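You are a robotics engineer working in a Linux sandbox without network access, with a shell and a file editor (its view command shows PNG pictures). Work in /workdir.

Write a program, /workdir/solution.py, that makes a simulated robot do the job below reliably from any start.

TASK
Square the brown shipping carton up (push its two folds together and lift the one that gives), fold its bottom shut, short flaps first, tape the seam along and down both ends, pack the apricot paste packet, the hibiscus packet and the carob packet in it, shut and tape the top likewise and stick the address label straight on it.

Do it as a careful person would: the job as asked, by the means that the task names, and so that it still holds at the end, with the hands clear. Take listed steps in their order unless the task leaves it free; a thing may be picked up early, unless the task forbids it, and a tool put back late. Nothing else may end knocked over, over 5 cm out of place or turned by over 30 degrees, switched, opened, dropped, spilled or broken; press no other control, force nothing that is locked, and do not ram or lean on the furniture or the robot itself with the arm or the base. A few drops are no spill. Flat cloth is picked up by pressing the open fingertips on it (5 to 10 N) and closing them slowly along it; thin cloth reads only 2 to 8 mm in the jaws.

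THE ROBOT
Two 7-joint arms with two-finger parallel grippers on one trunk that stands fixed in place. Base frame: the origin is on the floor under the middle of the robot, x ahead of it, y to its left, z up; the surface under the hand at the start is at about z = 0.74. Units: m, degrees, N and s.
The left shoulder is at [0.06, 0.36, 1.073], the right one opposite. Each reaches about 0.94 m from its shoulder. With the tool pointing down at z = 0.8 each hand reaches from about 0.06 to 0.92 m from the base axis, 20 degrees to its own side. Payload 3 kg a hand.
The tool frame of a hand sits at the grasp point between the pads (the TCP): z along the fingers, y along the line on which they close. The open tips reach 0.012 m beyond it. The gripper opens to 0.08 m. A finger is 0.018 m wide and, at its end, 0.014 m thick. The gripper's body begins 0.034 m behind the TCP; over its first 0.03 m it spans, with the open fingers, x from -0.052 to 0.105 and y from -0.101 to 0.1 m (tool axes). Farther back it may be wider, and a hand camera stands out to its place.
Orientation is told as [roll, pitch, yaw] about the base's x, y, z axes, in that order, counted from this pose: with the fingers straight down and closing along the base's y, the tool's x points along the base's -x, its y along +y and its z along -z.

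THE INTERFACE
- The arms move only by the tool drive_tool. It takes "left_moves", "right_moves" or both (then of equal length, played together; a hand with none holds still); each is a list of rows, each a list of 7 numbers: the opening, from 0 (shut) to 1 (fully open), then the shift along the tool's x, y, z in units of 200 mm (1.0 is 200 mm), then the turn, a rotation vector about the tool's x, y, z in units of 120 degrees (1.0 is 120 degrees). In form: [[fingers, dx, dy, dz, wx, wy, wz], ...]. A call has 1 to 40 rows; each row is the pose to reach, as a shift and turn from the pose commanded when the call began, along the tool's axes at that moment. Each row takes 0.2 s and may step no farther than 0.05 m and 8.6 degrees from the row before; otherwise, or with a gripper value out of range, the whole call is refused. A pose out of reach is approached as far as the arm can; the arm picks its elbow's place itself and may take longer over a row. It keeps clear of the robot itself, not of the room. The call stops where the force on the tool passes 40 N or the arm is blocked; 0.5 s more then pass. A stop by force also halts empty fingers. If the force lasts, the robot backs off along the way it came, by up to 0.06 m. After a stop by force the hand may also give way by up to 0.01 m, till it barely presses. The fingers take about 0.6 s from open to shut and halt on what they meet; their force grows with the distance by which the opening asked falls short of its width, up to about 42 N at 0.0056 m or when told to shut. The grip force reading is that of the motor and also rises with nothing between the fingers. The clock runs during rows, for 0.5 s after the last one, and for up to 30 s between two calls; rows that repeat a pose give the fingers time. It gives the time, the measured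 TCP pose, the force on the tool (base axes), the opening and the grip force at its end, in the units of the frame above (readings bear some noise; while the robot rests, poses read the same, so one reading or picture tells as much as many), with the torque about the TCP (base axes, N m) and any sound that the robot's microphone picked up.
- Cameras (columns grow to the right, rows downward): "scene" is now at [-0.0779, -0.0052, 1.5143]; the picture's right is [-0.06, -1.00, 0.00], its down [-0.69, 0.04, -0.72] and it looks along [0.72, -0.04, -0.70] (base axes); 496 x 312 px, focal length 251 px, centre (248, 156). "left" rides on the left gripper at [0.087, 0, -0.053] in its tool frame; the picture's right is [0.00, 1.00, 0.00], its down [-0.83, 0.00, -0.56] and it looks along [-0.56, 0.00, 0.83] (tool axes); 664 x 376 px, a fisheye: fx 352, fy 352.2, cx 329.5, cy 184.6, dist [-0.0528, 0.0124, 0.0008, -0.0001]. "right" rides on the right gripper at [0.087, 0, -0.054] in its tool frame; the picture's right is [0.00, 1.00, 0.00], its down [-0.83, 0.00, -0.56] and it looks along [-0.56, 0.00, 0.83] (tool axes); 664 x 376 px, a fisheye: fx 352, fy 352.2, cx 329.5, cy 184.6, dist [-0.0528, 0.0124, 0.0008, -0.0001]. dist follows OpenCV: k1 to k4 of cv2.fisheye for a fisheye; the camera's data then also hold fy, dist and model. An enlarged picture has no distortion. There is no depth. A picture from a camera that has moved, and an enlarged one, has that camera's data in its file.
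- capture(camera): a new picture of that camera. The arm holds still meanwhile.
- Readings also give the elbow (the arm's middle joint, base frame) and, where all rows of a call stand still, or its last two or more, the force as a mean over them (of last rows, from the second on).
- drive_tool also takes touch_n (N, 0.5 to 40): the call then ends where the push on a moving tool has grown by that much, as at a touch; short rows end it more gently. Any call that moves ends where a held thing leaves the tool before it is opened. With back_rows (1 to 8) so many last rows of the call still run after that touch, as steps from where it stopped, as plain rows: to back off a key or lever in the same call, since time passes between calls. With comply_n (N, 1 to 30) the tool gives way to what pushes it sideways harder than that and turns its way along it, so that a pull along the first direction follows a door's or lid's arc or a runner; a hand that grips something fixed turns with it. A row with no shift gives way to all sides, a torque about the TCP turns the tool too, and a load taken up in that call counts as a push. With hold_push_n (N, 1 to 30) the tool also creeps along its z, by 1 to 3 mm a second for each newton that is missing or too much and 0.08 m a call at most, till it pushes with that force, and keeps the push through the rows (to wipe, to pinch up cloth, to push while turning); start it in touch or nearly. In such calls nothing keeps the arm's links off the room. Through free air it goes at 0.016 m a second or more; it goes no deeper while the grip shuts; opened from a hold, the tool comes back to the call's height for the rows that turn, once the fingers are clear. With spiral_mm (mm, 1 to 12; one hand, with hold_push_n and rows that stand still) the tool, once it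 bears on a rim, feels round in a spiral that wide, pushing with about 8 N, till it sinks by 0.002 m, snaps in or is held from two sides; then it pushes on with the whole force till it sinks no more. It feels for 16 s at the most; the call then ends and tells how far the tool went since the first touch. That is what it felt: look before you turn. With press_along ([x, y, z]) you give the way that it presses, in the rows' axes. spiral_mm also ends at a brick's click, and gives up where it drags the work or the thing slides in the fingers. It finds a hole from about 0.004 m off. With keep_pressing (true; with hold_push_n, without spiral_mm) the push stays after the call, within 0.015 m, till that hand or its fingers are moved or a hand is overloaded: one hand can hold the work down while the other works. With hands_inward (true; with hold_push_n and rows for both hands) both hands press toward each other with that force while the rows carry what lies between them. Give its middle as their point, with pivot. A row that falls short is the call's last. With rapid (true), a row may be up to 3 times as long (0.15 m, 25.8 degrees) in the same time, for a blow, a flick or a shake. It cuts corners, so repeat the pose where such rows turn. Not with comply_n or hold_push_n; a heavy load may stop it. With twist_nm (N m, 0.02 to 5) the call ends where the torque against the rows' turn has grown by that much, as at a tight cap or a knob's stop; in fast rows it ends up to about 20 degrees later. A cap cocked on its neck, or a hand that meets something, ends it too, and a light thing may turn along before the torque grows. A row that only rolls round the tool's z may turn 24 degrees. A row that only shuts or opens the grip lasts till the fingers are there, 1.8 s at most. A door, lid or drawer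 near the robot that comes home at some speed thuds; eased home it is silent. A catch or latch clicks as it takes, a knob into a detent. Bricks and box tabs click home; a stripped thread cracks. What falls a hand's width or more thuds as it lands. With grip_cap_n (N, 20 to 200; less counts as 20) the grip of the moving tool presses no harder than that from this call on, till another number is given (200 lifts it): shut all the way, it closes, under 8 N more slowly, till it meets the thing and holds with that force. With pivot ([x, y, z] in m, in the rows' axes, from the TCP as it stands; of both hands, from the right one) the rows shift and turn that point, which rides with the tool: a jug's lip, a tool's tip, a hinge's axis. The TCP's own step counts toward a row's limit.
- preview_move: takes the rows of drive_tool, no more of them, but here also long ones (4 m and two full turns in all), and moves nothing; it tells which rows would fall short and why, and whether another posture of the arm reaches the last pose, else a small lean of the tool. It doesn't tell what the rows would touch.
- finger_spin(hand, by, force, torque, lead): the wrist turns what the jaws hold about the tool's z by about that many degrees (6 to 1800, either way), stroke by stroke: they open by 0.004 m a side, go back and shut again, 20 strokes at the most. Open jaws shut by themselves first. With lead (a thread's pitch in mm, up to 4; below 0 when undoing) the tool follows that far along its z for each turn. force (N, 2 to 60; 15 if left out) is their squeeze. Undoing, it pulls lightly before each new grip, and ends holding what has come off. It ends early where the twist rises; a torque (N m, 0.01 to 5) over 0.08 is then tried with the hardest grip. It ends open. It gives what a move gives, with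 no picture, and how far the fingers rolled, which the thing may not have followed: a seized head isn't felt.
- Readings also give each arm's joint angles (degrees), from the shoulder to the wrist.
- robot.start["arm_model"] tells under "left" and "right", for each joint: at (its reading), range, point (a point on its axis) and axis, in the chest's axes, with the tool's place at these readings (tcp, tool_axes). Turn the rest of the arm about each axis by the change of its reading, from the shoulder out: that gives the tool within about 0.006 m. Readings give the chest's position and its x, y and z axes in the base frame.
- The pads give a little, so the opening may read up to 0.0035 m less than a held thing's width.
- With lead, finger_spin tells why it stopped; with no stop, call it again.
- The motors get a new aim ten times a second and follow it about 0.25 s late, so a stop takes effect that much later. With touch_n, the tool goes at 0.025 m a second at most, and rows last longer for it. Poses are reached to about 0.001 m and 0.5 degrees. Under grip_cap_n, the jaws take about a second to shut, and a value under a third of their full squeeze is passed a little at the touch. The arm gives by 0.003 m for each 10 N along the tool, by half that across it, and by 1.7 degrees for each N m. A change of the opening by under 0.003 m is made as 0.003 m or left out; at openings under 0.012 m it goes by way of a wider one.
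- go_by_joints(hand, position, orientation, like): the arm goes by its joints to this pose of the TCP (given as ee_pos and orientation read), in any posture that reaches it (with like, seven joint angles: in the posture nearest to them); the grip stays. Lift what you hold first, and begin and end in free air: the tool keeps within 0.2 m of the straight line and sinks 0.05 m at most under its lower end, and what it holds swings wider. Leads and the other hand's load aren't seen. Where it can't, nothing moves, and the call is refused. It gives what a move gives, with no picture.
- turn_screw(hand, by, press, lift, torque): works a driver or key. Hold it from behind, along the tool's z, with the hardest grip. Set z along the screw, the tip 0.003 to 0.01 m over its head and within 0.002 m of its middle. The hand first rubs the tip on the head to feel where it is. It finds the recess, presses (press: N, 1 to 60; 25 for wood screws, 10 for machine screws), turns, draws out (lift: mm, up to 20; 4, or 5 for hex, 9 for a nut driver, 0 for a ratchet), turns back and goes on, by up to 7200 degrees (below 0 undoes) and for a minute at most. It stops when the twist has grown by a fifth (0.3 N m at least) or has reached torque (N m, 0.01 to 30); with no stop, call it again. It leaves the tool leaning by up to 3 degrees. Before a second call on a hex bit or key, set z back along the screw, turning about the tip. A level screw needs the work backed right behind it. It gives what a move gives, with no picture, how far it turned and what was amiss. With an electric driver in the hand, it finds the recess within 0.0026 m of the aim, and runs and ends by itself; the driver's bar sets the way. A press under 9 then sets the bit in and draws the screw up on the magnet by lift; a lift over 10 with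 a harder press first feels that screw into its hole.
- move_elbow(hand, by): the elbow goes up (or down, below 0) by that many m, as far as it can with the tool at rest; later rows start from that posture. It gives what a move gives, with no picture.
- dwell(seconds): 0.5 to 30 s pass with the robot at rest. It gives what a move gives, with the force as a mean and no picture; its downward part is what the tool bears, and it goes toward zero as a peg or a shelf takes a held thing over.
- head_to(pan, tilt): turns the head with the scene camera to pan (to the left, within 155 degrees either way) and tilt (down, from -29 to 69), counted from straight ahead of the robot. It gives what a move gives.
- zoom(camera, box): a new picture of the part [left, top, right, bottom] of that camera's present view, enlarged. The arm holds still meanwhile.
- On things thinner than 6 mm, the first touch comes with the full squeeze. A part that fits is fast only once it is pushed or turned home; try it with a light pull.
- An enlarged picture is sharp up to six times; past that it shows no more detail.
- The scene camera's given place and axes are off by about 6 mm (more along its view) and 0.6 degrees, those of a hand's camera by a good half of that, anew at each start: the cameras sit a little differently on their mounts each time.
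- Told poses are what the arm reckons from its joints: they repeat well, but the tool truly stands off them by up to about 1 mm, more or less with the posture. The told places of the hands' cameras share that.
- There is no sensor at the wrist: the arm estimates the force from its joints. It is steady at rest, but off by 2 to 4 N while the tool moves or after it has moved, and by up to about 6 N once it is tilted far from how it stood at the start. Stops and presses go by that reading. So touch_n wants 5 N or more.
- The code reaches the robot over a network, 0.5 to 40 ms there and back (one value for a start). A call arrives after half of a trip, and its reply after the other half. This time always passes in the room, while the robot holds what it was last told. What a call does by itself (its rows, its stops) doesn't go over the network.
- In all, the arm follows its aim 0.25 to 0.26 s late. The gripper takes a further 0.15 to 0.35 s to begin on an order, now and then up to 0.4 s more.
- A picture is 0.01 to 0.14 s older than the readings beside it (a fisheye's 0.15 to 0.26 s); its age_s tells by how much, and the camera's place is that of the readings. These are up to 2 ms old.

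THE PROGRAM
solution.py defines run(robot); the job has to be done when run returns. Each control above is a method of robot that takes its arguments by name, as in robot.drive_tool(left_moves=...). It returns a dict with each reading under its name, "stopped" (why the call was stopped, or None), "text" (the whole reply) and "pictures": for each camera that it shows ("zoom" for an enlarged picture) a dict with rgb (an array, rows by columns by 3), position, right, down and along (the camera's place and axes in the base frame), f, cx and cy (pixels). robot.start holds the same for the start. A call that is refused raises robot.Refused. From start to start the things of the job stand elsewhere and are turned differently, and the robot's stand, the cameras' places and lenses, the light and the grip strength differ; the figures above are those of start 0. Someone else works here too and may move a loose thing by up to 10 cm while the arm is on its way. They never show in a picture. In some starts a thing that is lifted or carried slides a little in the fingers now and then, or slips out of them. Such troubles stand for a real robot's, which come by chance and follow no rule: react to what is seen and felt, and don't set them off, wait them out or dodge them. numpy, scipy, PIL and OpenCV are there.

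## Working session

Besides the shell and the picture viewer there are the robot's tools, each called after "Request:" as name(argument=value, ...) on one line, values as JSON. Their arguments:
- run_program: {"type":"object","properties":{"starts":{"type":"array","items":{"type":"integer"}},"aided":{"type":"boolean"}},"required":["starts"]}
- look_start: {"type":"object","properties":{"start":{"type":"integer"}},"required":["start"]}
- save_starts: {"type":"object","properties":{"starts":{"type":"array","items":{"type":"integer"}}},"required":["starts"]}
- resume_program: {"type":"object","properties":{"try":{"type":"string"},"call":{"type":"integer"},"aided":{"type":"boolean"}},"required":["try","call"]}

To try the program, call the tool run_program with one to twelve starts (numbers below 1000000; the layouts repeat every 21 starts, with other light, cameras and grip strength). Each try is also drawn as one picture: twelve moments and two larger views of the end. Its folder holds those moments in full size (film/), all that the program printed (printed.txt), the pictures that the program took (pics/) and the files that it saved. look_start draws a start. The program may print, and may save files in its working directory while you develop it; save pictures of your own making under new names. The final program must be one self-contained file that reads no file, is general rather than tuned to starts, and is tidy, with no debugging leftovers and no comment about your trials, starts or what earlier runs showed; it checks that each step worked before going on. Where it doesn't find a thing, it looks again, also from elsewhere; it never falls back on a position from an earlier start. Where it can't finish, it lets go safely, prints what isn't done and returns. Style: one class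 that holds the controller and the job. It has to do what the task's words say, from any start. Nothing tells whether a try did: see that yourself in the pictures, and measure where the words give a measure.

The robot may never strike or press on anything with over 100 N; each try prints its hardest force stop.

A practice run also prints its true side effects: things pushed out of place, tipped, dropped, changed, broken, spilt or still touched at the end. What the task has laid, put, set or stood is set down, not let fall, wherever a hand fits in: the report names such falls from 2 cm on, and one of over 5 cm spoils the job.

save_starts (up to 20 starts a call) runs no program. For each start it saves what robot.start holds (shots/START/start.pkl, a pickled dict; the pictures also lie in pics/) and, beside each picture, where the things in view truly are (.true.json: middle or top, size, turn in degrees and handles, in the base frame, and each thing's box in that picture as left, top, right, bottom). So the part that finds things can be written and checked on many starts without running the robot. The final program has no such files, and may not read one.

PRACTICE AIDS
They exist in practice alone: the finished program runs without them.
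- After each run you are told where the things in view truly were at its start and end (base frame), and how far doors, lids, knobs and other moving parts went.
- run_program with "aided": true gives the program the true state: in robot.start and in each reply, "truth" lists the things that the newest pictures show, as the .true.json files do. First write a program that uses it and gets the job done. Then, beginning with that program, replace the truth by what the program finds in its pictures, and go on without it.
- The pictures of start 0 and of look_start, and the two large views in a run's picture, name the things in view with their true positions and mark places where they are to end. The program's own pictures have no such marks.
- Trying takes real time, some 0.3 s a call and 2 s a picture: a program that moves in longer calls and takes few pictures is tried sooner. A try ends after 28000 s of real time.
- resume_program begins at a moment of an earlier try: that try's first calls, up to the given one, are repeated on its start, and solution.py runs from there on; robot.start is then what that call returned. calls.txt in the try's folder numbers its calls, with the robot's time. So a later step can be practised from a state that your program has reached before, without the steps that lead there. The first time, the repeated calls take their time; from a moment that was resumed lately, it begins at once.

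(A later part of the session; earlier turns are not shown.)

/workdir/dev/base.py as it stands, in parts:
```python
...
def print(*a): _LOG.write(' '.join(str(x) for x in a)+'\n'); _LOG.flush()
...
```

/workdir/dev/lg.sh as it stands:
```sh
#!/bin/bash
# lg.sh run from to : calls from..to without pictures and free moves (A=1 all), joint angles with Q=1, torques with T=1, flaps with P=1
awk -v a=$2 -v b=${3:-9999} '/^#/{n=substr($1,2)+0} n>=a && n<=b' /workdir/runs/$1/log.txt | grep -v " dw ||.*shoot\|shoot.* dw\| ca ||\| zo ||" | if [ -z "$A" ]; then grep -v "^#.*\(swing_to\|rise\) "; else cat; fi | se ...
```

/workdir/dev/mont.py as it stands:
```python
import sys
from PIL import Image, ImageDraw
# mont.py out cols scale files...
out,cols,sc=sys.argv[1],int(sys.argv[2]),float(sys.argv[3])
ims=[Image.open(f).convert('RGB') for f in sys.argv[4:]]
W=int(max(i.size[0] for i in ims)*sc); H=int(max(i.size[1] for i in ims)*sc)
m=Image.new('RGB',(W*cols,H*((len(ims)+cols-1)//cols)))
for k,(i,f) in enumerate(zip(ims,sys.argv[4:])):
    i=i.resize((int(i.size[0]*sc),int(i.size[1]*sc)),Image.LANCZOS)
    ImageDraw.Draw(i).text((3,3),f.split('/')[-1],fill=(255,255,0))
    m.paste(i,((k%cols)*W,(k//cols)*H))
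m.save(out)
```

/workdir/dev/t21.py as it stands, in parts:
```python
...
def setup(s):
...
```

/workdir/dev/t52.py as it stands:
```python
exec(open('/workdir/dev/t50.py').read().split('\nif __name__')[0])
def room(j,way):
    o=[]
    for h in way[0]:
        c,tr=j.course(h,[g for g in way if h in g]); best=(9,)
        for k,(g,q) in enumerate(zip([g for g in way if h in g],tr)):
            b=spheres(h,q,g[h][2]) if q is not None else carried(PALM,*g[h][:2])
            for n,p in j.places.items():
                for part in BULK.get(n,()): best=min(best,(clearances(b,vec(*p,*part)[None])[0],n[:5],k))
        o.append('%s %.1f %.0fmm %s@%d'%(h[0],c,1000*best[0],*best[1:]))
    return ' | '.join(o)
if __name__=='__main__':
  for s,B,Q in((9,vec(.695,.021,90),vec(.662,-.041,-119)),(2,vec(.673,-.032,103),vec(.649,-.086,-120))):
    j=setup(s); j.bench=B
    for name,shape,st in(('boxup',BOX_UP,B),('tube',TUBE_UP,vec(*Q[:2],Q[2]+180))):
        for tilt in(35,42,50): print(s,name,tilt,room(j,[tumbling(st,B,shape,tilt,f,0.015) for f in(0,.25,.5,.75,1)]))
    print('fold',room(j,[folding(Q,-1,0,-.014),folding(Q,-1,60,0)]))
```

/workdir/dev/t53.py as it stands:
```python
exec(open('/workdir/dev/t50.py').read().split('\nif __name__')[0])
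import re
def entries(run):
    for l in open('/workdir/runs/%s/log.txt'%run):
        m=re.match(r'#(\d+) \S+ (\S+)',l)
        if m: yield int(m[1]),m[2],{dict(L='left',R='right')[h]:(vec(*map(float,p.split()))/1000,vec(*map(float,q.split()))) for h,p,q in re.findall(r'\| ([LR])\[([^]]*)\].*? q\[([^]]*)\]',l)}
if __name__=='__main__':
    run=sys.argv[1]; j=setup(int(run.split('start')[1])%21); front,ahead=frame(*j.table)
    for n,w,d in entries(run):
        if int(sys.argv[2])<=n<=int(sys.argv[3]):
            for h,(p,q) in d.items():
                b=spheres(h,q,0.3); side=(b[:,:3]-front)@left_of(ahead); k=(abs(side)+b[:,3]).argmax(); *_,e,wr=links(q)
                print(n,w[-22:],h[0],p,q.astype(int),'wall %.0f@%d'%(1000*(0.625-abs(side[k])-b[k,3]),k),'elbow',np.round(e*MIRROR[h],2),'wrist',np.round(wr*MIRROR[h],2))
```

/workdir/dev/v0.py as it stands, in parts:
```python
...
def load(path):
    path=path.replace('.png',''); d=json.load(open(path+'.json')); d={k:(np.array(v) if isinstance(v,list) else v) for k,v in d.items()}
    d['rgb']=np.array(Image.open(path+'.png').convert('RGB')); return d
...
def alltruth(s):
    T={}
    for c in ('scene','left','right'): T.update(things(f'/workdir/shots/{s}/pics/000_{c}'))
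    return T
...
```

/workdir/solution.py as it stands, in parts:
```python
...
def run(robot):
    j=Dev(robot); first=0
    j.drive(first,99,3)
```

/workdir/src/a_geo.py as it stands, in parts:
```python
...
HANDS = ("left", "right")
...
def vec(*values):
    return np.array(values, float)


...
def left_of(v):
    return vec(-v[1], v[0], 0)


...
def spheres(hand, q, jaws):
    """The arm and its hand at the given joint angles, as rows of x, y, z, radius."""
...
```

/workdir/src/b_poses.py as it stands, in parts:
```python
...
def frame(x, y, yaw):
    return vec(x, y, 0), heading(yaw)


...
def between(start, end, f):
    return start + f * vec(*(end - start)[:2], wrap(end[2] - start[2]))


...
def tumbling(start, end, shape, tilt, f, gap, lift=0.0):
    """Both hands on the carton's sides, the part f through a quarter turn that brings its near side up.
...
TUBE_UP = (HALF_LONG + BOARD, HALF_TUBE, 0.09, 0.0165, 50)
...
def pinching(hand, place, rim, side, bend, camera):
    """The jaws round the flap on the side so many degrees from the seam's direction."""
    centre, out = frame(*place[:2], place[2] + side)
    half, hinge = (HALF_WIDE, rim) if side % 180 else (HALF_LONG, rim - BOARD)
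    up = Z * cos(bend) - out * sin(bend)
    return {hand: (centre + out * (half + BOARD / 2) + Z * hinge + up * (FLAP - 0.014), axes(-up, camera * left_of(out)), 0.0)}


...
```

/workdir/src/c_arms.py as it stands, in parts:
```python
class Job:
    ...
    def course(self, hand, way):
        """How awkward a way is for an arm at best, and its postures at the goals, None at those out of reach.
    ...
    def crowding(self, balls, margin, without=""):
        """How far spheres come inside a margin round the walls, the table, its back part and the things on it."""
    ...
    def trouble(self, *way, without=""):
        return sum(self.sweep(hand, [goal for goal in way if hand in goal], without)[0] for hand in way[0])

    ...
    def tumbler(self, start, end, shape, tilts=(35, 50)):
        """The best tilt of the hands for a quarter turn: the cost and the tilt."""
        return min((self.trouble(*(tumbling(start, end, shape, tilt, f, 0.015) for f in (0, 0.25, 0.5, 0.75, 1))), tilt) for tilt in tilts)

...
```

```bash
cd /workdir; python3 dev/t53.py 066_start16 236 241 | cut -c1-150; python3 dev/t53.py 066_start16 553 559 | cut -c1-150;  python3 dev/t53.py 066_start1 487 494 | cut -c1-150; python3 dev/t53.py 066_start1 454 456 | cut -c1-150; python3 dev/t53.py 066_start1 467 467 | cut -c1-150; sed -n '/def course/,/return cost/p' src/c_arms.py | head -3
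```

```text
236 un_tape.press_top.roll l [0.782 0.359 1.066] [ 13  59 -50  76 124 124 116] wall 193@0 elbow [0.36 0.35 1.19] wrist [0.68 0.56 1.09]
237 e.steady.approach.rise r [0.623 0.191 1.055] [  22   32   23   97  -29   10 -164] wall 301@5 elbow [ 0.26 -0.24  1.3 ] wrist [0.51 0.02 1.14]
238 n_tape.steady.approach r [0.623 0.191 1.055] [  22   32   23   97  -29   10 -164] wall 301@5 elbow [ 0.26 -0.24  1.3 ] wrist [0.51 0.02 1.14]
240 eady.approach.swing_to r [0.535 0.241 1.054] [ 81  29 -32 101   3  16  -5] wall 408@0 elbow [ 0.14 -0.16  1.32] wrist [0.39 0.1  1.16]
241 n_tape.steady.approach r [0.533 0.242 1.053] [ 82  30 -33 101   3  16  -3] wall 408@0 elbow [ 0.13 -0.15  1.31] wrist [0.39 0.11 1.15]
553 un_tape.press_top.roll l [0.765 0.351 0.997] [ -9  52 -13  75  92 109 103] wall 193@0 elbow [0.35 0.43 1.2 ] wrist [0.69 0.56 1.05]
554 un_tape.press_top.roll l [0.789 0.351 0.996] [-10  57 -12  67  93 108 107] wall 193@0 elbow [0.36 0.43 1.18] wrist [0.7  0.56 1.04]
555 e.steady.approach.rise r [0.621 0.188 0.985] [  32   37    8   98  -46   -5 -143] wall 315@5 elbow [ 0.27 -0.21  1.28] wrist [0.52 0.   1.07]
556 n_tape.steady.approach r [0.621 0.188 0.985] [  32   37    8   98  -46   -5 -143] wall 315@5 elbow [ 0.27 -0.21  1.28] wrist [0.52 0.   1.07]
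557 eady.approach.swing_to r [0.518 0.248 0.985] [ 47  31   6  98 -54  21  68] wall 378@5 elbow [ 0.21 -0.18  1.3 ] wrist [0.42 0.1  1.13]
558 n_tape.steady.approach r [0.518 0.246 0.94 ] [ 50  35   2  98 -59  18  75] wall 386@5 elbow [ 0.22 -0.17  1.28] wrist [0.42 0.1  1.08]
559 t.tape.run_tape.steady r [0.519 0.346 0.92 ] [ 53  52   6  72 -51  28  67] wall 408@0 elbow [ 0.23 -0.12  1.2 ] wrist [0.42 0.2  1.06]
487 un_tape.press_top.roll l [0.778 0.351 0.993] [  6  60 -37  73 112 119 107] wall 193@0 elbow [0.37 0.38 1.17] wrist [0.69 0.55 1.03]
488 un_tape.press_top.roll l [0.778 0.351 0.993] [  6  60 -37  73 112 119 107] wall 193@0 elbow [0.37 0.38 1.17] wrist [0.69 0.55 1.03]
489 un_tape.press_top.roll l [0.778 0.351 0.993] [  6  60 -37  73 112 119 107] wall 193@0 elbow [0.37 0.38 1.17] wrist [0.69 0.55 1.03]
490 e.steady.approach.rise r [0.615 0.187 0.985] [  24   37   19   98  -44    3 -150] wall 297@5 elbow [ 0.28 -0.23  1.28] wrist [0.51 0.01 1.08]
491 n_tape.steady.approach r [0.616 0.188 0.985] [  24   37   19   98  -44    3 -150] wall 297@5 elbow [ 0.28 -0.23  1.28] wrist [0.51 0.01 1.08]
492 eady.approach.swing_to r [0.515 0.243 0.985] [ 37  32  18  99 -63  24  72] wall 355@5 elbow [ 0.23 -0.2   1.3 ] wrist [0.42 0.1  1.12]
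493 n_tape.steady.approach r [0.514 0.244 0.94 ] [ 40  36  14  98 -69  21  78] wall 360@5 elbow [ 0.24 -0.18  1.28] wrist [0.43 0.1  1.08]
494 t.tape.run_tape.steady r [0.512 0.299 0.929] [ 43  44  16  86 -65  26  75] wall 376@5 elbow [ 0.25 -0.15  1.25] wrist [0.42 0.15 1.07]
454 .attempt.tape.swing_to l [0.328 0.561 1.094] [  4  31 -72 121  45 149  -4] wall 74@22 elbow [0.25 0.43 1.33] wrist [0.31 0.78 1.16]
455 work.attempt.tape l [0.284 0.557 0.992] [ -8  36 -58 126  37 138 -31] wall 51@22 elbow [0.27 0.46 1.3 ] wrist [0.29 0.77 1.06]
456 t.tape.steady.approach r [ 0.357 -0.063  1.123] [ 37 -25   7 136   3  68  -3] wall 370@14 elbow [ 0.01 -0.39  1.39] wrist [ 0.29 -0.12  1.33]
467 .attempt.tape.run_tape l [0.319 0.347 0.954] [ 26  23 -62 152  58 121 -22] wall 193@0 elbow [0.23 0.36 1.35] wrist [0.33 0.56 1.03]
    def course(self, hand, way):
        """How awkward a way is for an arm at best, and its postures at the goals, None at those out of reach.
```

```bash
cd /workdir; T=1 dev/lg.sh 066_start4 155 170 | sed 's/tape.run_tape.//' | cut -c1-130; T=1 dev/lg.sh 066_start4 437 449 | sed 's/tape.run_tape.//' | cut -c1-130; python3 dev/mont.py tmp/m.png 3 1 runs/066_start4/film/{10_852s,11_988s}.png runs/066_start4/pics/{464,524}_left.png runs/066_start4/pics/518_zoom.png $(ls runs/066_start4/pics/1[3-6]*_left.png | head -1)
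```

```text
#155 L[362 286 1026] F[-1 -1 -6] T[0.31 0.51 0.11] o21.9 || C[608 237 861] y7 HELD red t[-41 17 6]g25
#156 press_wall.roll L[376 288 1025] F[-1 -2 -5] T[0.34 0.37 0.12] o21.9 || C[608 237 861] y7 HELD red t[-40 18 5]g25
#157 press_wall.roll L[378 288 1025] F[-3 -2 -6] T[0.28 0.65 -0.08] o21.9 || C[608 237 861] y7 HELD red t[-40 17 6]g25
#158 press_wall.roll L[381 288 1025] F[-6 -3 -6] T[0.24 1.07 0.06] o21.9 || C[609 237 862] y7 HELD red t[-40 17 5]g25
   NOTE 158 ['heard: rip']
#159 press_wall.roll L[382 288 1026] F[-5 -3 -5] T[0.27 1.09 -0.03] o21.9 || C[609 237 862] y7 HELD red t[-40 18 5]g25
#160 press_wall.roll L[382 288 1025] F[-6 -4 -6] T[0.23 1.11 0.03] o21.9 || C[609 237 862] y7 HELD red t[-41 18 6]g25
#161 press_wall.roll L[383 287 1025] F[-6 -3 -6] T[0.21 1.14 0.11] o22.1 || C[609 237 861] y7 HELD red t[-40 18 6]g25
#162 roll L[383 288 1059] F[-4 -2 -6] T[0.27 1.02 -0.21] o22.1 || C[609 237 862] y7 HELD red t[-40 18 5]g25
   NOTE 162 ['heard: rip, rip']
#163 roll L[399 291 1080] F[-2 -3 -6] T[0.06 0.44 0.28] o21.9 || C[609 237 861] y7 HELD red t[-41 18 6]g25
#164 press_top.roll L[399 291 1076] F[-2 -2 -4] T[0.20 0.25 0.35] o21.9 || C[609 237 861] y7 HELD red t[-40 17 5]g25
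#165 press_top.roll L[400 290 1075] F[-0 -2 -2] T[0.05 -0.24 0.26] o21.9 || C[609 237 861] y7 HELD red t[-41 17 6]g25
   NOTE 165 ['heard: rip']
#166 press_top.roll L[398 290 1074] F[-2 -2 1] T[0.26 -0.23 0.25] o21.9 || C[609 237 861] y7 HELD red t[-41 16 6]g25
#167 roll L[423 293 1073] F[-2 -2 2] T[0.30 -0.15 0.11] o22.1 || C[609 237 861] y7 HELD red t[-41 16 5]g26
   NOTE 167 ['heard: rip, rip']
#168 let_go.withdraw R[657 315 946] F[1 -2 -2] T[0.41 -0.15 0.18] o66.6 || C[609 237 861] y7 HELD red t[-41 17 5]g24
#169 let_go.withdraw R[677 157 995] F[0 -0 -2] T[0.31 -0.15 0.11] o66.6 || C[609 237 861] y7 HELD red t[-41 16 6]g25
#170 press_top.roll L[496 303 1095] F[-1 -2 3] T[0.26 -0.14 0.04] o22.6 || C[609 238 861] y7 HELD red t[-40 16 5]g25
   NOTE 170 ['heard: rip, rip']
#437 L[385 185 953] F[-1 -2 -7] T[0.32 0.44 0.44] o21.9 || C[591 329 792] y21 HELD red t[-42 17 3]g25
#438 press_wall.roll L[399 189 953] F[0 -3 -7] T[0.06 0.43 0.20] o21.9 || C[591 329 792] y21 HELD red t[-42 17 3]g24
#439 press_wall.roll L[402 190 954] F[-3 -3 -7] T[-0.02 0.67 0.34] o21.9 || C[591 329 792] y21 HELD red t[-42 18 3]g25
#440 press_wall.roll L[404 190 953] F[-5 -4 -5] T[0.13 0.95 0.44] o21.9 || C[591 329 792] y21 HELD red t[-42 17 3]g25
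#441 press_wall.roll L[405 192 953] F[-5 -4 -4] T[0.07 1.13 0.26] o21.9 || C[591 329 792] y21 HELD red t[-42 18 3]g25
#442 press_wall.roll L[406 192 954] F[-4 -3 -6] T[0.01 1.17 0.08] o22.1 || C[591 329 792] y21 HELD red t[-42 18 3]g25
#443 press_wall.roll L[406 192 954] F[-4 -3 -5] T[0.03 1.17 0.10] o22.1 || C[591 329 792] y21 HELD red t[-42 18 3]g25
#444 press_wall.roll L[408 193 953] F[-4 -4 -5] T[0.11 1.11 0.16] o22.3 || C[591 329 792] y21 HELD red t[-42 19 3]g25
#445 roll L[408 192 987] F[-4 -5 -7] T[0.08 1.06 -0.03] o22.3 || C[591 329 792] y21 HELD red t[-41 19 3]g25
#446 roll L[426 198 1008] F[-1 -2 -5] T[0.37 0.24 0.28] o21.9 || C[591 329 792] y21 HELD red t[-42 17 3]g25
#447 press_top.roll L[426 198 1006] F[-2 -3 0] T[0.45 -0.10 0.48] o21.9 || C[591 329 792] y21 HELD red t[-42 17 3]g25
#448 press_top.roll L[426 198 1005] F[-2 -1 1] T[0.49 -0.20 0.42] o21.9 || C[591 329 792] y21 HELD red t[-42 17 3]g26
#449 roll L[449 207 1005] F[-2 -2 -2] T[0.08 -0.09 0.32] o21.9 || C[591 329 792] y21 HELD red t[-42 17 3]g25
FAILED 16 RuntimeError('the tape did not catch') | run_tape:1289 < tape:1230 < f:1500
```

View /workdir/tmp/m.png

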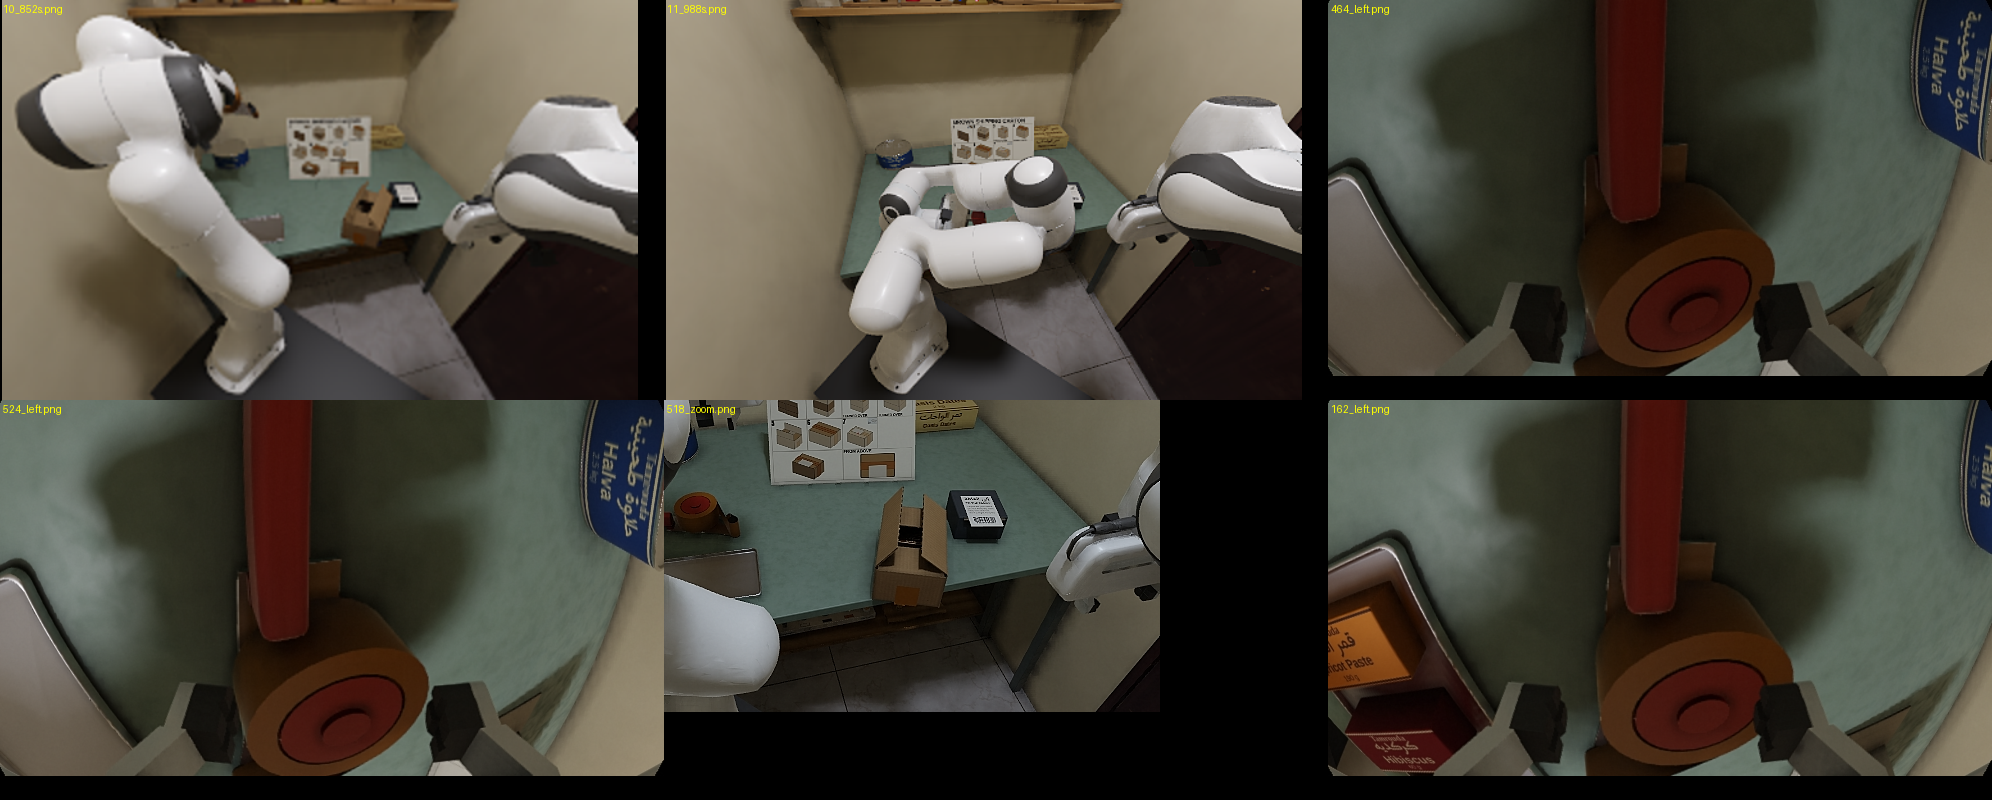

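```bash
cd /workdir; python3 dev/t53.py 066_start1 573 583 | cut -c1-130; python3 dev/t53.py 066_start1 442 449 | cut -c1-130; grep "SPOT tape" runs/066_start1/log.txt | tail -4; python3 dev/t53.py 066_start5 419 429 | cut -c1-130;  python3 dev/t53.py 066_start16 143 148 | cut -c1-130
```

```text
573 off.back_off.park.rise l [0.445 0.763 1.069] [-56  -3  11 126  -5  48 -91] wall 149@5 elbow [0.11 0.4  1.39] wrist [0.37 0.66 
574 back_off.park.swing_to l [0.404 0.601 1.123] [-30 -24  -4 136  -2  68  12] wall 128@5 elbow [0.01 0.34 1.4 ] wrist [0.33 0.55 
576 ake.reach_for.approach l [0.404 0.601 1.123] [-30 -24  -4 136  -2  68  12] wall 128@5 elbow [0.01 0.34 1.4 ] wrist [0.33 0.55 
577 _for.approach.swing_to l [0.435 0.701 1.112] [  4 -20 -43 131 -17  54 -29] wall 72@5 elbow [0.01 0.42 1.39] wrist [0.33 0.63 1
578 _for.approach.swing_to l [0.462 0.786 1.07 ] [ 39 -16 -83 126 -32  39 -70] wall 63@5 elbow [0.05 0.47 1.38] wrist [0.34 0.7  1
579 ake.reach_for.approach l [0.462 0.786 0.853] [  88  -32 -138  126  -71   21  -39] wall 28@5 elbow [0.11 0.58 1.31] wrist [0.34
582 work.attempt.tape.take l [0.464 0.793 0.808] [  90  -39 -142  122  -81   21  -33] wall 12@5 elbow [0.11 0.61 1.28] wrist [0.34
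583 work.attempt.tape.take l [0.47  0.803 0.775] [  90  -46 -142  117  -87   24  -31] wall -2@5 elbow [0.11 0.63 1.25] wrist [0.34
442 _for.approach.swing_to l [0.46  0.709 1.126] [-95 -22  51 130  18  48 -71] wall 193@0 elbow [0.13 0.3  1.39] wrist [0.38 0.59 
443 _for.approach.swing_to l [0.459 0.787 1.07 ] [-132  -20   83  127   28   38 -114] wall 140@24 elbow [0.19 0.34 1.37] wrist [0.
444 ake.reach_for.approach l [0.459 0.786 0.853] [-164  -44  122  126   78   27 -146] wall 135@24 elbow [0.32 0.36 1.27] wrist [0.
447 work.attempt.tape.take l [0.468 0.789 0.808] [-164  -55  123  121   89   31 -148] wall 146@24 elbow [0.35 0.35 1.22] wrist [0.
448 work.attempt.tape.take l [0.475 0.799 0.776] [-164  -64  122  117   96   36 -149] wall 144@24 elbow [0.37 0.34 1.17] wrist [0.
449 work.attempt.tape.take l [0.474 0.798 0.779] [-164  -64  121  117   96   36 -149] wall 138@24 elbow [0.37 0.34 1.17] wrist [0.
   SPOT tape gun 0.40 [532 756 311] err [3 4 2]
   SPOT tape gun 0.45 [540 760 313] err [3 5 2]
   SPOT tape gun 0.46 [537 760 314] err [3 5 3]
   SPOT tape gun 0.43 [536 764 313] err [3 5 2]
419 g_flaps.bring.approach r [ 0.474 -0.287  1.123] [  7 -24   2 136   1  68   8] wall 190@5 elbow [ 0.01 -0.36  1.4 ] wrist [ 0.3
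420 ring.approach.swing_to r [ 0.489 -0.292  1.185] [ 43 -34 -22 136 -34  68 -54] wall 100@5 elbow [-0.   -0.46  1.38] wrist [ 0.3
421 ring.approach.swing_to r [ 0.546 -0.243  1.174] [  80  -42  -49  136  -69   66 -116] wall 34@5 elbow [ 0.09 -0.54  1.34] wrist
422 ring.approach.swing_to r [ 0.566 -0.082  1.07 ] [ 120  -49  -77  135 -105   63 -176] wall 71@5 elbow [ 0.24 -0.52  1.29] wrist
423 g_flaps.bring.approach r [ 0.602 -0.062  0.91 ] [ 140  -55 -104  129 -126   61 -162] wall 108@5 elbow [ 0.32 -0.47  1.24] wris
424 .fold_long_flaps.bring r [ 0.636 -0.061  0.881] [ 145  -59 -110  122 -129   59 -164] wall 119@5 elbow [ 0.34 -0.46  1.21] wris
425 .fold_long_flaps.bring r [ 0.636 -0.061  0.881] [ 145  -59 -110  122 -129   59 -163] wall 119@5 elbow [ 0.34 -0.46  1.21] wris
426 .fold_long_flaps.bring r [0.631 0.024 0.881] [ 164  -97  -90  106 -143  112 -162] wall 233@3 elbow [ 0.38 -0.37  1.03] wrist [
428 empt.back_off.back_off r [0.631 0.023 0.882] [ 164  -97  -90  106 -142  112 -162] wall 233@3 elbow [ 0.38 -0.37  1.03] wrist [
429 empt.back_off.back_off r [0.628 0.024 0.885] [ 164  -99  -89  107 -145  113 -163] wall 233@3 elbow [ 0.38 -0.37  1.02] wrist [
143 and_up.tumble.approach l [0.69  0.464 0.83 ] [ -31   45   10   96   55   68 -179] wall 193@0 elbow [0.31 0.49 1.24] wrist [0.6
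143 and_up.tumble.approach r [0.625 0.194 0.831] [  77   62  -39   82  143   22 -156] wall 382@24 elbow [ 0.18 -0.07  1.16] wrist 
144 ttempt.stand_up.tumble l [0.685 0.45  0.831] [ -31   44   11   99   56   66 -179] wall 193@0 elbow [0.31 0.49 1.24] wrist [0.5
144 ttempt.stand_up.tumble r [0.63  0.209 0.83 ] [  76   65  -38   77  140   20 -152] wall 393@24 elbow [ 0.19 -0.07  1.15] wrist 
145 ttempt.stand_up.tumble l [0.597 0.484 0.876] [-24  55  -2  72  31 116 -93] wall 193@0 elbow [0.34 0.49 1.19] wrist [0.66 0.64 
145 ttempt.stand_up.tumble r [0.592 0.238 0.875] [ 46  69 -20  53  89  84 -57] wall 254@22 elbow [ 0.3  -0.15  1.11] wrist [0.62 0
146 ttempt.stand_up.tumble l [0.597 0.483 0.862] [-22  57  -3  71  32 116 -94] wall 193@0 elbow [0.35 0.48 1.18] wrist [0.67 0.63 
146 ttempt.stand_up.tumble r [0.592 0.237 0.86 ] [ 45  71 -19  52  89  84 -58] wall 249@22 elbow [ 0.31 -0.15  1.1 ] wrist [0.62 0
147 ttempt.stand_up.tumble l [0.598 0.504 0.861] [-24  59  -4  66  31 118 -94] wall 193@0 elbow [0.34 0.49 1.17] wrist [0.67 0.66 
147 ttempt.stand_up.tumble r [0.588 0.217 0.861] [ 47  67 -22  60  91  85 -62] wall 239@22 elbow [ 0.3  -0.15  1.13] wrist [0.62 0
148 d_up.see_box.park.rise l [0.598 0.504 1.07 ] [-27  44  -1  63  35 134 -83] wall 193@0 elbow [0.31 0.49 1.24] wrist [0.65 0.67 
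148 d_up.see_box.park.rise r [0.59  0.217 1.07 ] [ 48  49 -25  64  86  90 -48] wall 229@22 elbow [ 0.28 -0.17  1.22] wrist [0.62 0
```

```bash
cd /workdir; cat > dev/t56.py <<'E'
exec(open('/workdir/dev/t52.py').read().split('\nif __name__')[0])
def restore(run,k):
    j=setup(int(run.split('start')[1])%21); j.__dict__.update(pickle.load(open('/workdir/runs/%s/state%02d.pkl'%(run,k),'rb'))); return j
np.set_printoptions(precision=3,suppress=True,linewidth=200)
E
cat > tmp/t.py <<'E'
exec(open('/workdir/dev/t56.py').read())
j=restore('066_start5',15); print(j.box,j.bends,j.dock); start,goal=j.box,j.dock
for end in (goal,goal+180*Z):
  for hand in HANDS:
    for side in (90,270):
      for cam in(1,-1):
        way=[pinching(hand,between(start,end,f),j.rim,side,j.bends[1],cam) for f in np.linspace(0,1,5)]
        c,tr=j.course(hand,way)
        if c<35: print(int(end[2]),hand,side,cam,'%.1f %.1f'%(j.trouble(*way),c),[None if q is None else q.astype(int).tolist() for q in tr[::2]])
E
python3 tmp/t.py
```

```text
[ 0.75  -0.059 91.341] [ 84.053 -49.716] [ 0.71   0.003 27.645]
27 left 90 1 4.6 4.6 [[-9, 56, 60, 105, -118, 61, -159], [-31, 53, 59, 114, -136, 25, -174], [-24, 54, 41, 92, -146, -21, -186]]
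27 left 90 -1 4.6 4.6 [[-9, 56, 60, 105, -118, 61, 21], [-31, 53, 59, 114, -136, 25, 6], [-24, 54, 41, 92, -146, -21, -6]]
27 right 90 1 4.3 4.3 [[61, 33, -37, 111, -117, 6, 59], [65, 39, -27, 101, -52, 40, 27], [56, 73, -20, 36, -26, 90, 24]]
27 right 90 -1 4.3 4.3 [[61, 33, -37, 111, -117, 6, -119], [65, 39, -27, 101, -52, 40, -153], [56, 73, -20, 36, -26, 90, -156]]
207 right 90 1 6.6 6.6 [[79, 51, -49, 100, 163, -6, -201], [73, 51, -64, 118, 119, 64, -207], [2, 65, 14, 50, 33, 83, -207]]
207 right 90 -1 4.5 4.5 [[79, 51, -49, 100, 161, -6, -18], [59, 37, -46, 116, 110, 50, -33], [35, 86, -78, 48, 119, 114, -33]]
```

```bash
cd /workdir; cat > tmp/t.py <<'E'
exec(open('/workdir/dev/t56.py').read())
j=restore('066_start16',4); front,ahead=frame(*j.table); print(j.table)
q=vec(-24,59,-4,66,31,118,-94); b=spheres('left',q,0.6)
for k in (8,9,10,11,12,13,21,22): print(k,'depth %.3f side %.3f z %.3f r %.3f'%((b[k,:3]-front)@ahead,(b[k,:3]-front)@left_of(ahead),b[k,2],b[k,3]))
print(j.crowding(b,0.015))
for s in (1,4,16,0,2,5,9):
    T=alltruth(s); j=setup(s); front,ahead=frame(*j.table)
    for k,v in T.items():
        if 'leaflet' in k or 'halva' in k or 'dates' in k or 'stand' in k: c=vec(*v['centre'])-front; print(s,k,'depth %.3f side %.3f z %.3f'%(c@ahead,c@left_of(ahead),c[2]),v.get('size'),v.get('tilt'))
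j=restore('066_start16',4); g=tumbling(j.box,j.bench,TUBE_UP,35,1,0.02); print(g['left'][0], j.tumbler(j.box,j.bench,TUBE_UP,(35,42,50)))
E
python3 tmp/t.py | head -30
```

```text
[ 0.495  0.283 43.982]
8 depth 0.194 side 0.206 z 1.150 r 0.060
9 depth 0.384 side 0.153 z 1.013 r 0.052
10 depth 0.384 side 0.079 z 1.043 r 0.052
11 depth 0.242 side 0.146 z 1.135 r 0.037
12 depth 0.293 side 0.113 z 1.105 r 0.037
13 depth 0.345 side 0.081 z 1.075 r 0.037
21 depth 0.416 side 0.123 z 0.937 r 0.050
22 depth 0.459 side 0.131 z 0.955 r 0.050
5.918617823253978
[0.598 0.504 0.861] (np.float64(1.210325093028112), 35)
```

```bash
cd /workdir && wc -l src/*.py dev/dbg.py && cat dev/mk.sh && cat src/a_geo.py
```

```text
  172 src/a_geo.py
  217 src/a_see.py
  178 src/b_poses.py
  255 src/c_arms.py
  155 src/d_look.py
  437 src/e_steps.py
   94 dev/dbg.py
 1508 total
#!/bin/bash
# mk.sh first last tries [run folders to take the state from; RUN:STEP gives another first step]
cd /workdir; cat src/a_geo.py src/a_see.py src/b_poses.py src/c_arms.py src/d_look.py src/e_steps.py dev/dbg.py > solution.py
python3 - "$@" <<'P'
import sys,pickle,base64,zlib
first,last,tries=map(int,sys.argv[1:4]); s='\ndef run(robot):\n    j=Dev(robot); first=%d\n'%first
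if len(sys.argv)>4:
    ds=[]
    for r in sys.argv[4:]:
        r,k=(r.split(':')+[first])[:2]; r=r.replace('runs/','')
        d=pickle.load(open('runs/%s/state%02d.pkl'%(r,int(k)),'rb')); print(r,'resume at call',d['n']); ds.append({**d,'first':int(k),'head':{**d['head'],'rgb':0*d['head']['rgb']}})
    s+='    import base64,zlib; ds=pickle.loads(zlib.decompress(base64.b64decode(%r)))\n'%base64.b64encode(zlib.compress(pickle.dumps(ds)))
    s+='    d=min(ds,key=lambda d:sum(math.dist(d["aim"][h][0],j.aim[h][0]) for h in HANDS)+0.001*abs(d.get("time",j.state["time"])-j.state["time"])+(math.dist(d["C"],j.robot.T["C"]["centre"]) if "C" in d and "C" in j.robot.T else 0)); j.robot.n=d.pop("n"); first=d.pop("first"); j.__dict__.update(d)\n'
open('solution.py','a').write(s+'    j.drive(first,%d,%d)\n'%(last,tries))
P
python3 -m pyflakes solution.py 2>/dev/null; python3 -c "import ast;ast.parse(open('solution.py').read())"
import contextlib
import functools
import itertools
import math

import cv2
import numpy as np
from scipy.optimize import minimize
from scipy.spatial.transform import Rotation

X, Y, Z = np.eye(3)
TOOL_DOWN = np.diag([-1.0, 1.0, -1.0])
HANDS = ("left", "right")
SHOULDER = {"left": np.array([0.06, 0.36, 1.073]), "right": np.array([0.06, -0.36, 1.073])}
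MIRROR = {"left": np.array([1.0, 1, 1]), "right": np.array([1.0, -1, 1])}
JOINT_LOW = np.array([-164.0, -99, -164, 30, -164, -33, -209])
JOINT_HIGH = np.array([164.0, 99, 164, 174, 164, 179, 119])


def vec(*values):
    return np.array(values, float)


def sin(deg):
    return math.sin(math.radians(deg))


def cos(deg):
    return math.cos(math.radians(deg))


def unit(v):
    return v / math.hypot(*v)


def heading(deg):
    return vec(cos(deg), sin(deg), 0)


def yaw_of(v):
    return math.degrees(math.atan2(v[1], v[0]))


def wrap(deg, period=360):
    return (deg + period / 2) % period - period / 2


def left_of(v):
    return vec(-v[1], v[0], 0)


def flat(v):
    return vec(v[0], v[1], 0)


def turn(axis, deg):
    return cv2.Rodrigues(axis * (math.radians(deg) / math.hypot(*axis)))[0]


def axes(z, x):
    """Tool axes with the fingers along z and the camera towards x."""
    z = unit(z)
    x = unit(x - z * (x @ z))
    return np.column_stack([x, np.cross(z, x), z])


def leaning(d, deg, camera=1):
    """Fingers down and leaning towards d, side by side across d; camera on the side of d or opposite."""
    return axes(d * sin(deg) - Z * cos(deg), camera * (d * cos(deg) + Z * sin(deg)))


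def placing(point, R, tool_point):
    """The pose with axes R that brings a point of the tool to a point of the room."""
    return np.asarray(point, float) - R @ np.asarray(tool_point, float), R


def beads(a, b, count, radius):
    """Spheres on a line, as rows of x, y, z, radius."""
    return vec(*a, radius) + np.arange(count)[:, None] / (count - 1) * vec(*np.subtract(b, a), 0)


PALM = np.vstack([beads((0, -0.077, -0.06), (0, 0.077, -0.06), 5, 0.03), beads((0, 0, -0.11), (0, 0, -0.25), 4, 0.05),
                  beads((0.04, 0, -0.07), (0.087, 0, -0.055), 2, 0.022), (-0.04, 0, -0.057, 0.02)])


def fingers(jaws):
    return np.array([(0, side * (0.04 * jaws + y), z, radius) for side in (-1, 1)
                     for y, z, radius in ((0.007, 0.002, 0.011), (0.013, -0.014, 0.013), (0.019, -0.03, 0.016))])


def links(q):
    """Axes of the left arm's upper arm, forearm and its bowed end, and the places of its elbow and wrist."""
    upper = turn(Z, -q[0]) @ turn(Y, q[1]) @ turn(Z, -q[2])
    lower = upper @ turn(Y, q[3])
    elbow = SHOULDER["left"] + upper @ vec(0.0825, 0, 0.316)
    return upper, lower, lower @ turn(Z, -q[4]), elbow, elbow + lower @ vec(-0.0825, 0, 0.384)


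def forward(hand, q):
    """The tool pose at the given joint angles."""
    bow, wrist = links(q)[2::2]
    flange, mirror = bow @ turn(Y, q[5]), MIRROR[hand]
    return (wrist + flange @ vec(-0.088, 0, 0.207)) * mirror, mirror[:, None] * (flange @ turn(Z, -q[6])) * mirror


def postures(hand, p, R):
    """All joint solutions of a tool pose, sampled along the last joint: angles, elbow tilts, elbows, wrists, forearm ends."""
    mirror = MIRROR[hand]
    p, R, shoulder = p * mirror, mirror[:, None] * R * mirror, SHOULDER["left"]
    q7 = np.radians(np.tile(np.arange(JOINT_LOW[6] + 2, JOINT_HIGH[6], 3.0), 2))
    branch = np.repeat([1.0, -1.0], len(q7) // 2)
    x6, z6 = np.outer(np.cos(q7), R[:, 0]) + np.outer(np.sin(q7), R[:, 1]), R[:, 2]
    d = p - 0.207 * z6 + 0.088 * x6 - shoulder
    upper, lower = math.hypot(0.316, 0.0825), math.hypot(0.384, 0.0825)
    crank = math.atan2(0.0825, 0.316)
    with np.errstate(invalid="ignore", divide="ignore"):
        q4 = np.arccos(((d * d).sum(1) - upper ** 2 - lower ** 2) / (2 * upper * lower))
        q4 += crank + math.atan2(0.0825, 0.384)
        dx, dz = upper * np.sin(crank - q4) - 0.0825, upper * np.cos(crank - q4) + 0.384
        along, side = d @ z6, (d * x6).sum(1)
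        q6 = branch * np.arccos(dz / np.hypot(along, side)) - np.arctan2(side, along)
        c6, s6, c4, s4 = (f(a)[:, None] for a in (q6, q4) for f in (np.cos, np.sin))
        z4, x5 = c6 * z6 - s6 * x6, c6 * x6 + s6 * z6
        x4 = (d - dz[:, None] * z4) / dx[:, None]
        y4 = np.cross(z4, x4)
        q5 = np.arctan2(-(x5 * y4).sum(1), (x5 * x4).sum(1))
        z3, x3 = c4 * z4 - s4 * x4, c4 * x4 + s4 * z4
        sign = np.where(y4[:, 1] * z3[:, 0] - y4[:, 0] * z3[:, 1] < 0, -1.0, 1.0)
        q2, q1 = sign * np.arccos(z3[:, 2]), np.arctan2(-sign * z3[:, 1], sign * z3[:, 0])
        y2 = np.column_stack([np.sin(q1), np.cos(q1), 0 * q1])
        q3 = np.arctan2(-(x3 * y2).sum(1), (x3 * np.cross(y2, z3)).sum(1))
        q = np.degrees(np.column_stack([q1, q2, q3, q4, q5, q6, q7]))
        q[:, 5] = wrap(q[:, 5] - 73) + 73
        ok = ((q > JOINT_LOW) & (q < JOINT_HIGH)).all(1)
        elbow = shoulder + 0.316 * z3 + 0.0825 * x3
        level = np.cross(Z, d)
        tilt = np.degrees(np.arccos(np.clip((y4 * level).sum(1) / np.linalg.norm(level, axis=1), -1, 1)))
    wrist = (d + shoulder)[ok]
    return q[ok], tilt[ok], elbow[ok] * mirror, wrist * mirror, (wrist - 0.08 * np.cross(z6, x6[ok])) * mirror


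def strains(q, tilt):
    """How awkward postures are: elbow swung out, joints near their ends, arm stretched, wrist straight."""
    room = np.minimum(q - JOINT_LOW, JOINT_HIGH - q)
    return ((tilt / 45) ** 2 + np.clip(1 - room / vec(20, 20, 20, 25, 20, 20, 25), 0, 1) ** 2 @ vec(2, 2, 2, 7, 2, 2, 2)
            + np.clip(1 - q[:, 5] / 25, 0, 2) ** 2 + (q[:, 0] / 150) ** 2 + (q[:, 2] / 90) ** 2)


def spheres(hand, q, jaws):
    """The arm and its hand at the given joint angles, as rows of x, y, z, radius."""
    upper, lower, bow, elbow, wrist = links(q)
    inner = -bow[:, 1]
    arm = np.vstack([beads(SHOULDER["left"], elbow, 4, 0.07), beads(elbow - 0.06 * upper[:, 1], elbow + 0.06 * upper[:, 1], 2, 0.057),
                     beads(elbow, wrist - 0.24 * lower[:, 2], 3, 0.06), beads(wrist, wrist + 0.08 * inner, 2, 0.052),
                     beads(wrist - 0.18 * lower[:, 2] + 0.05 * inner, wrist - 0.05 * lower[:, 2] + 0.09 * inner, 3, 0.037)])
    return np.vstack([arm * (*MIRROR[hand], 1), carried(np.vstack([PALM, fingers(jaws)]), *forward(hand, q))])


def carried(balls, p, R):
    return np.column_stack([p + balls[:, :3] @ R.T, balls[:, 3]])


def gap(a, b):
    return (np.linalg.norm(a[:, None, :3] - b[:, :3], axis=2) - a[:, 3:] - b[:, 3]).min()


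def clearances(balls, blocks):
    """The least distance of spheres from each block: rows of x, y, yaw, middle and half sizes, as for block()."""
    dx, dy, up = balls[:, :1] - blocks[:, 0], balls[:, 1:2] - blocks[:, 1], balls[:, 2:3] - TABLE + 0 * blocks[:, 0]
    c, s = np.cos(np.radians(blocks[:, 2])), np.sin(np.radians(blocks[:, 2]))
    outside = abs(np.dstack([c * dx + s * dy, c * dy - s * dx, up]) - blocks[:, 3:6]) - blocks[:, 6:]
    return (np.linalg.norm(np.maximum(outside, 0), axis=2) + np.minimum(outside.max(2), 0) - balls[:, 3:]).min(0)
```

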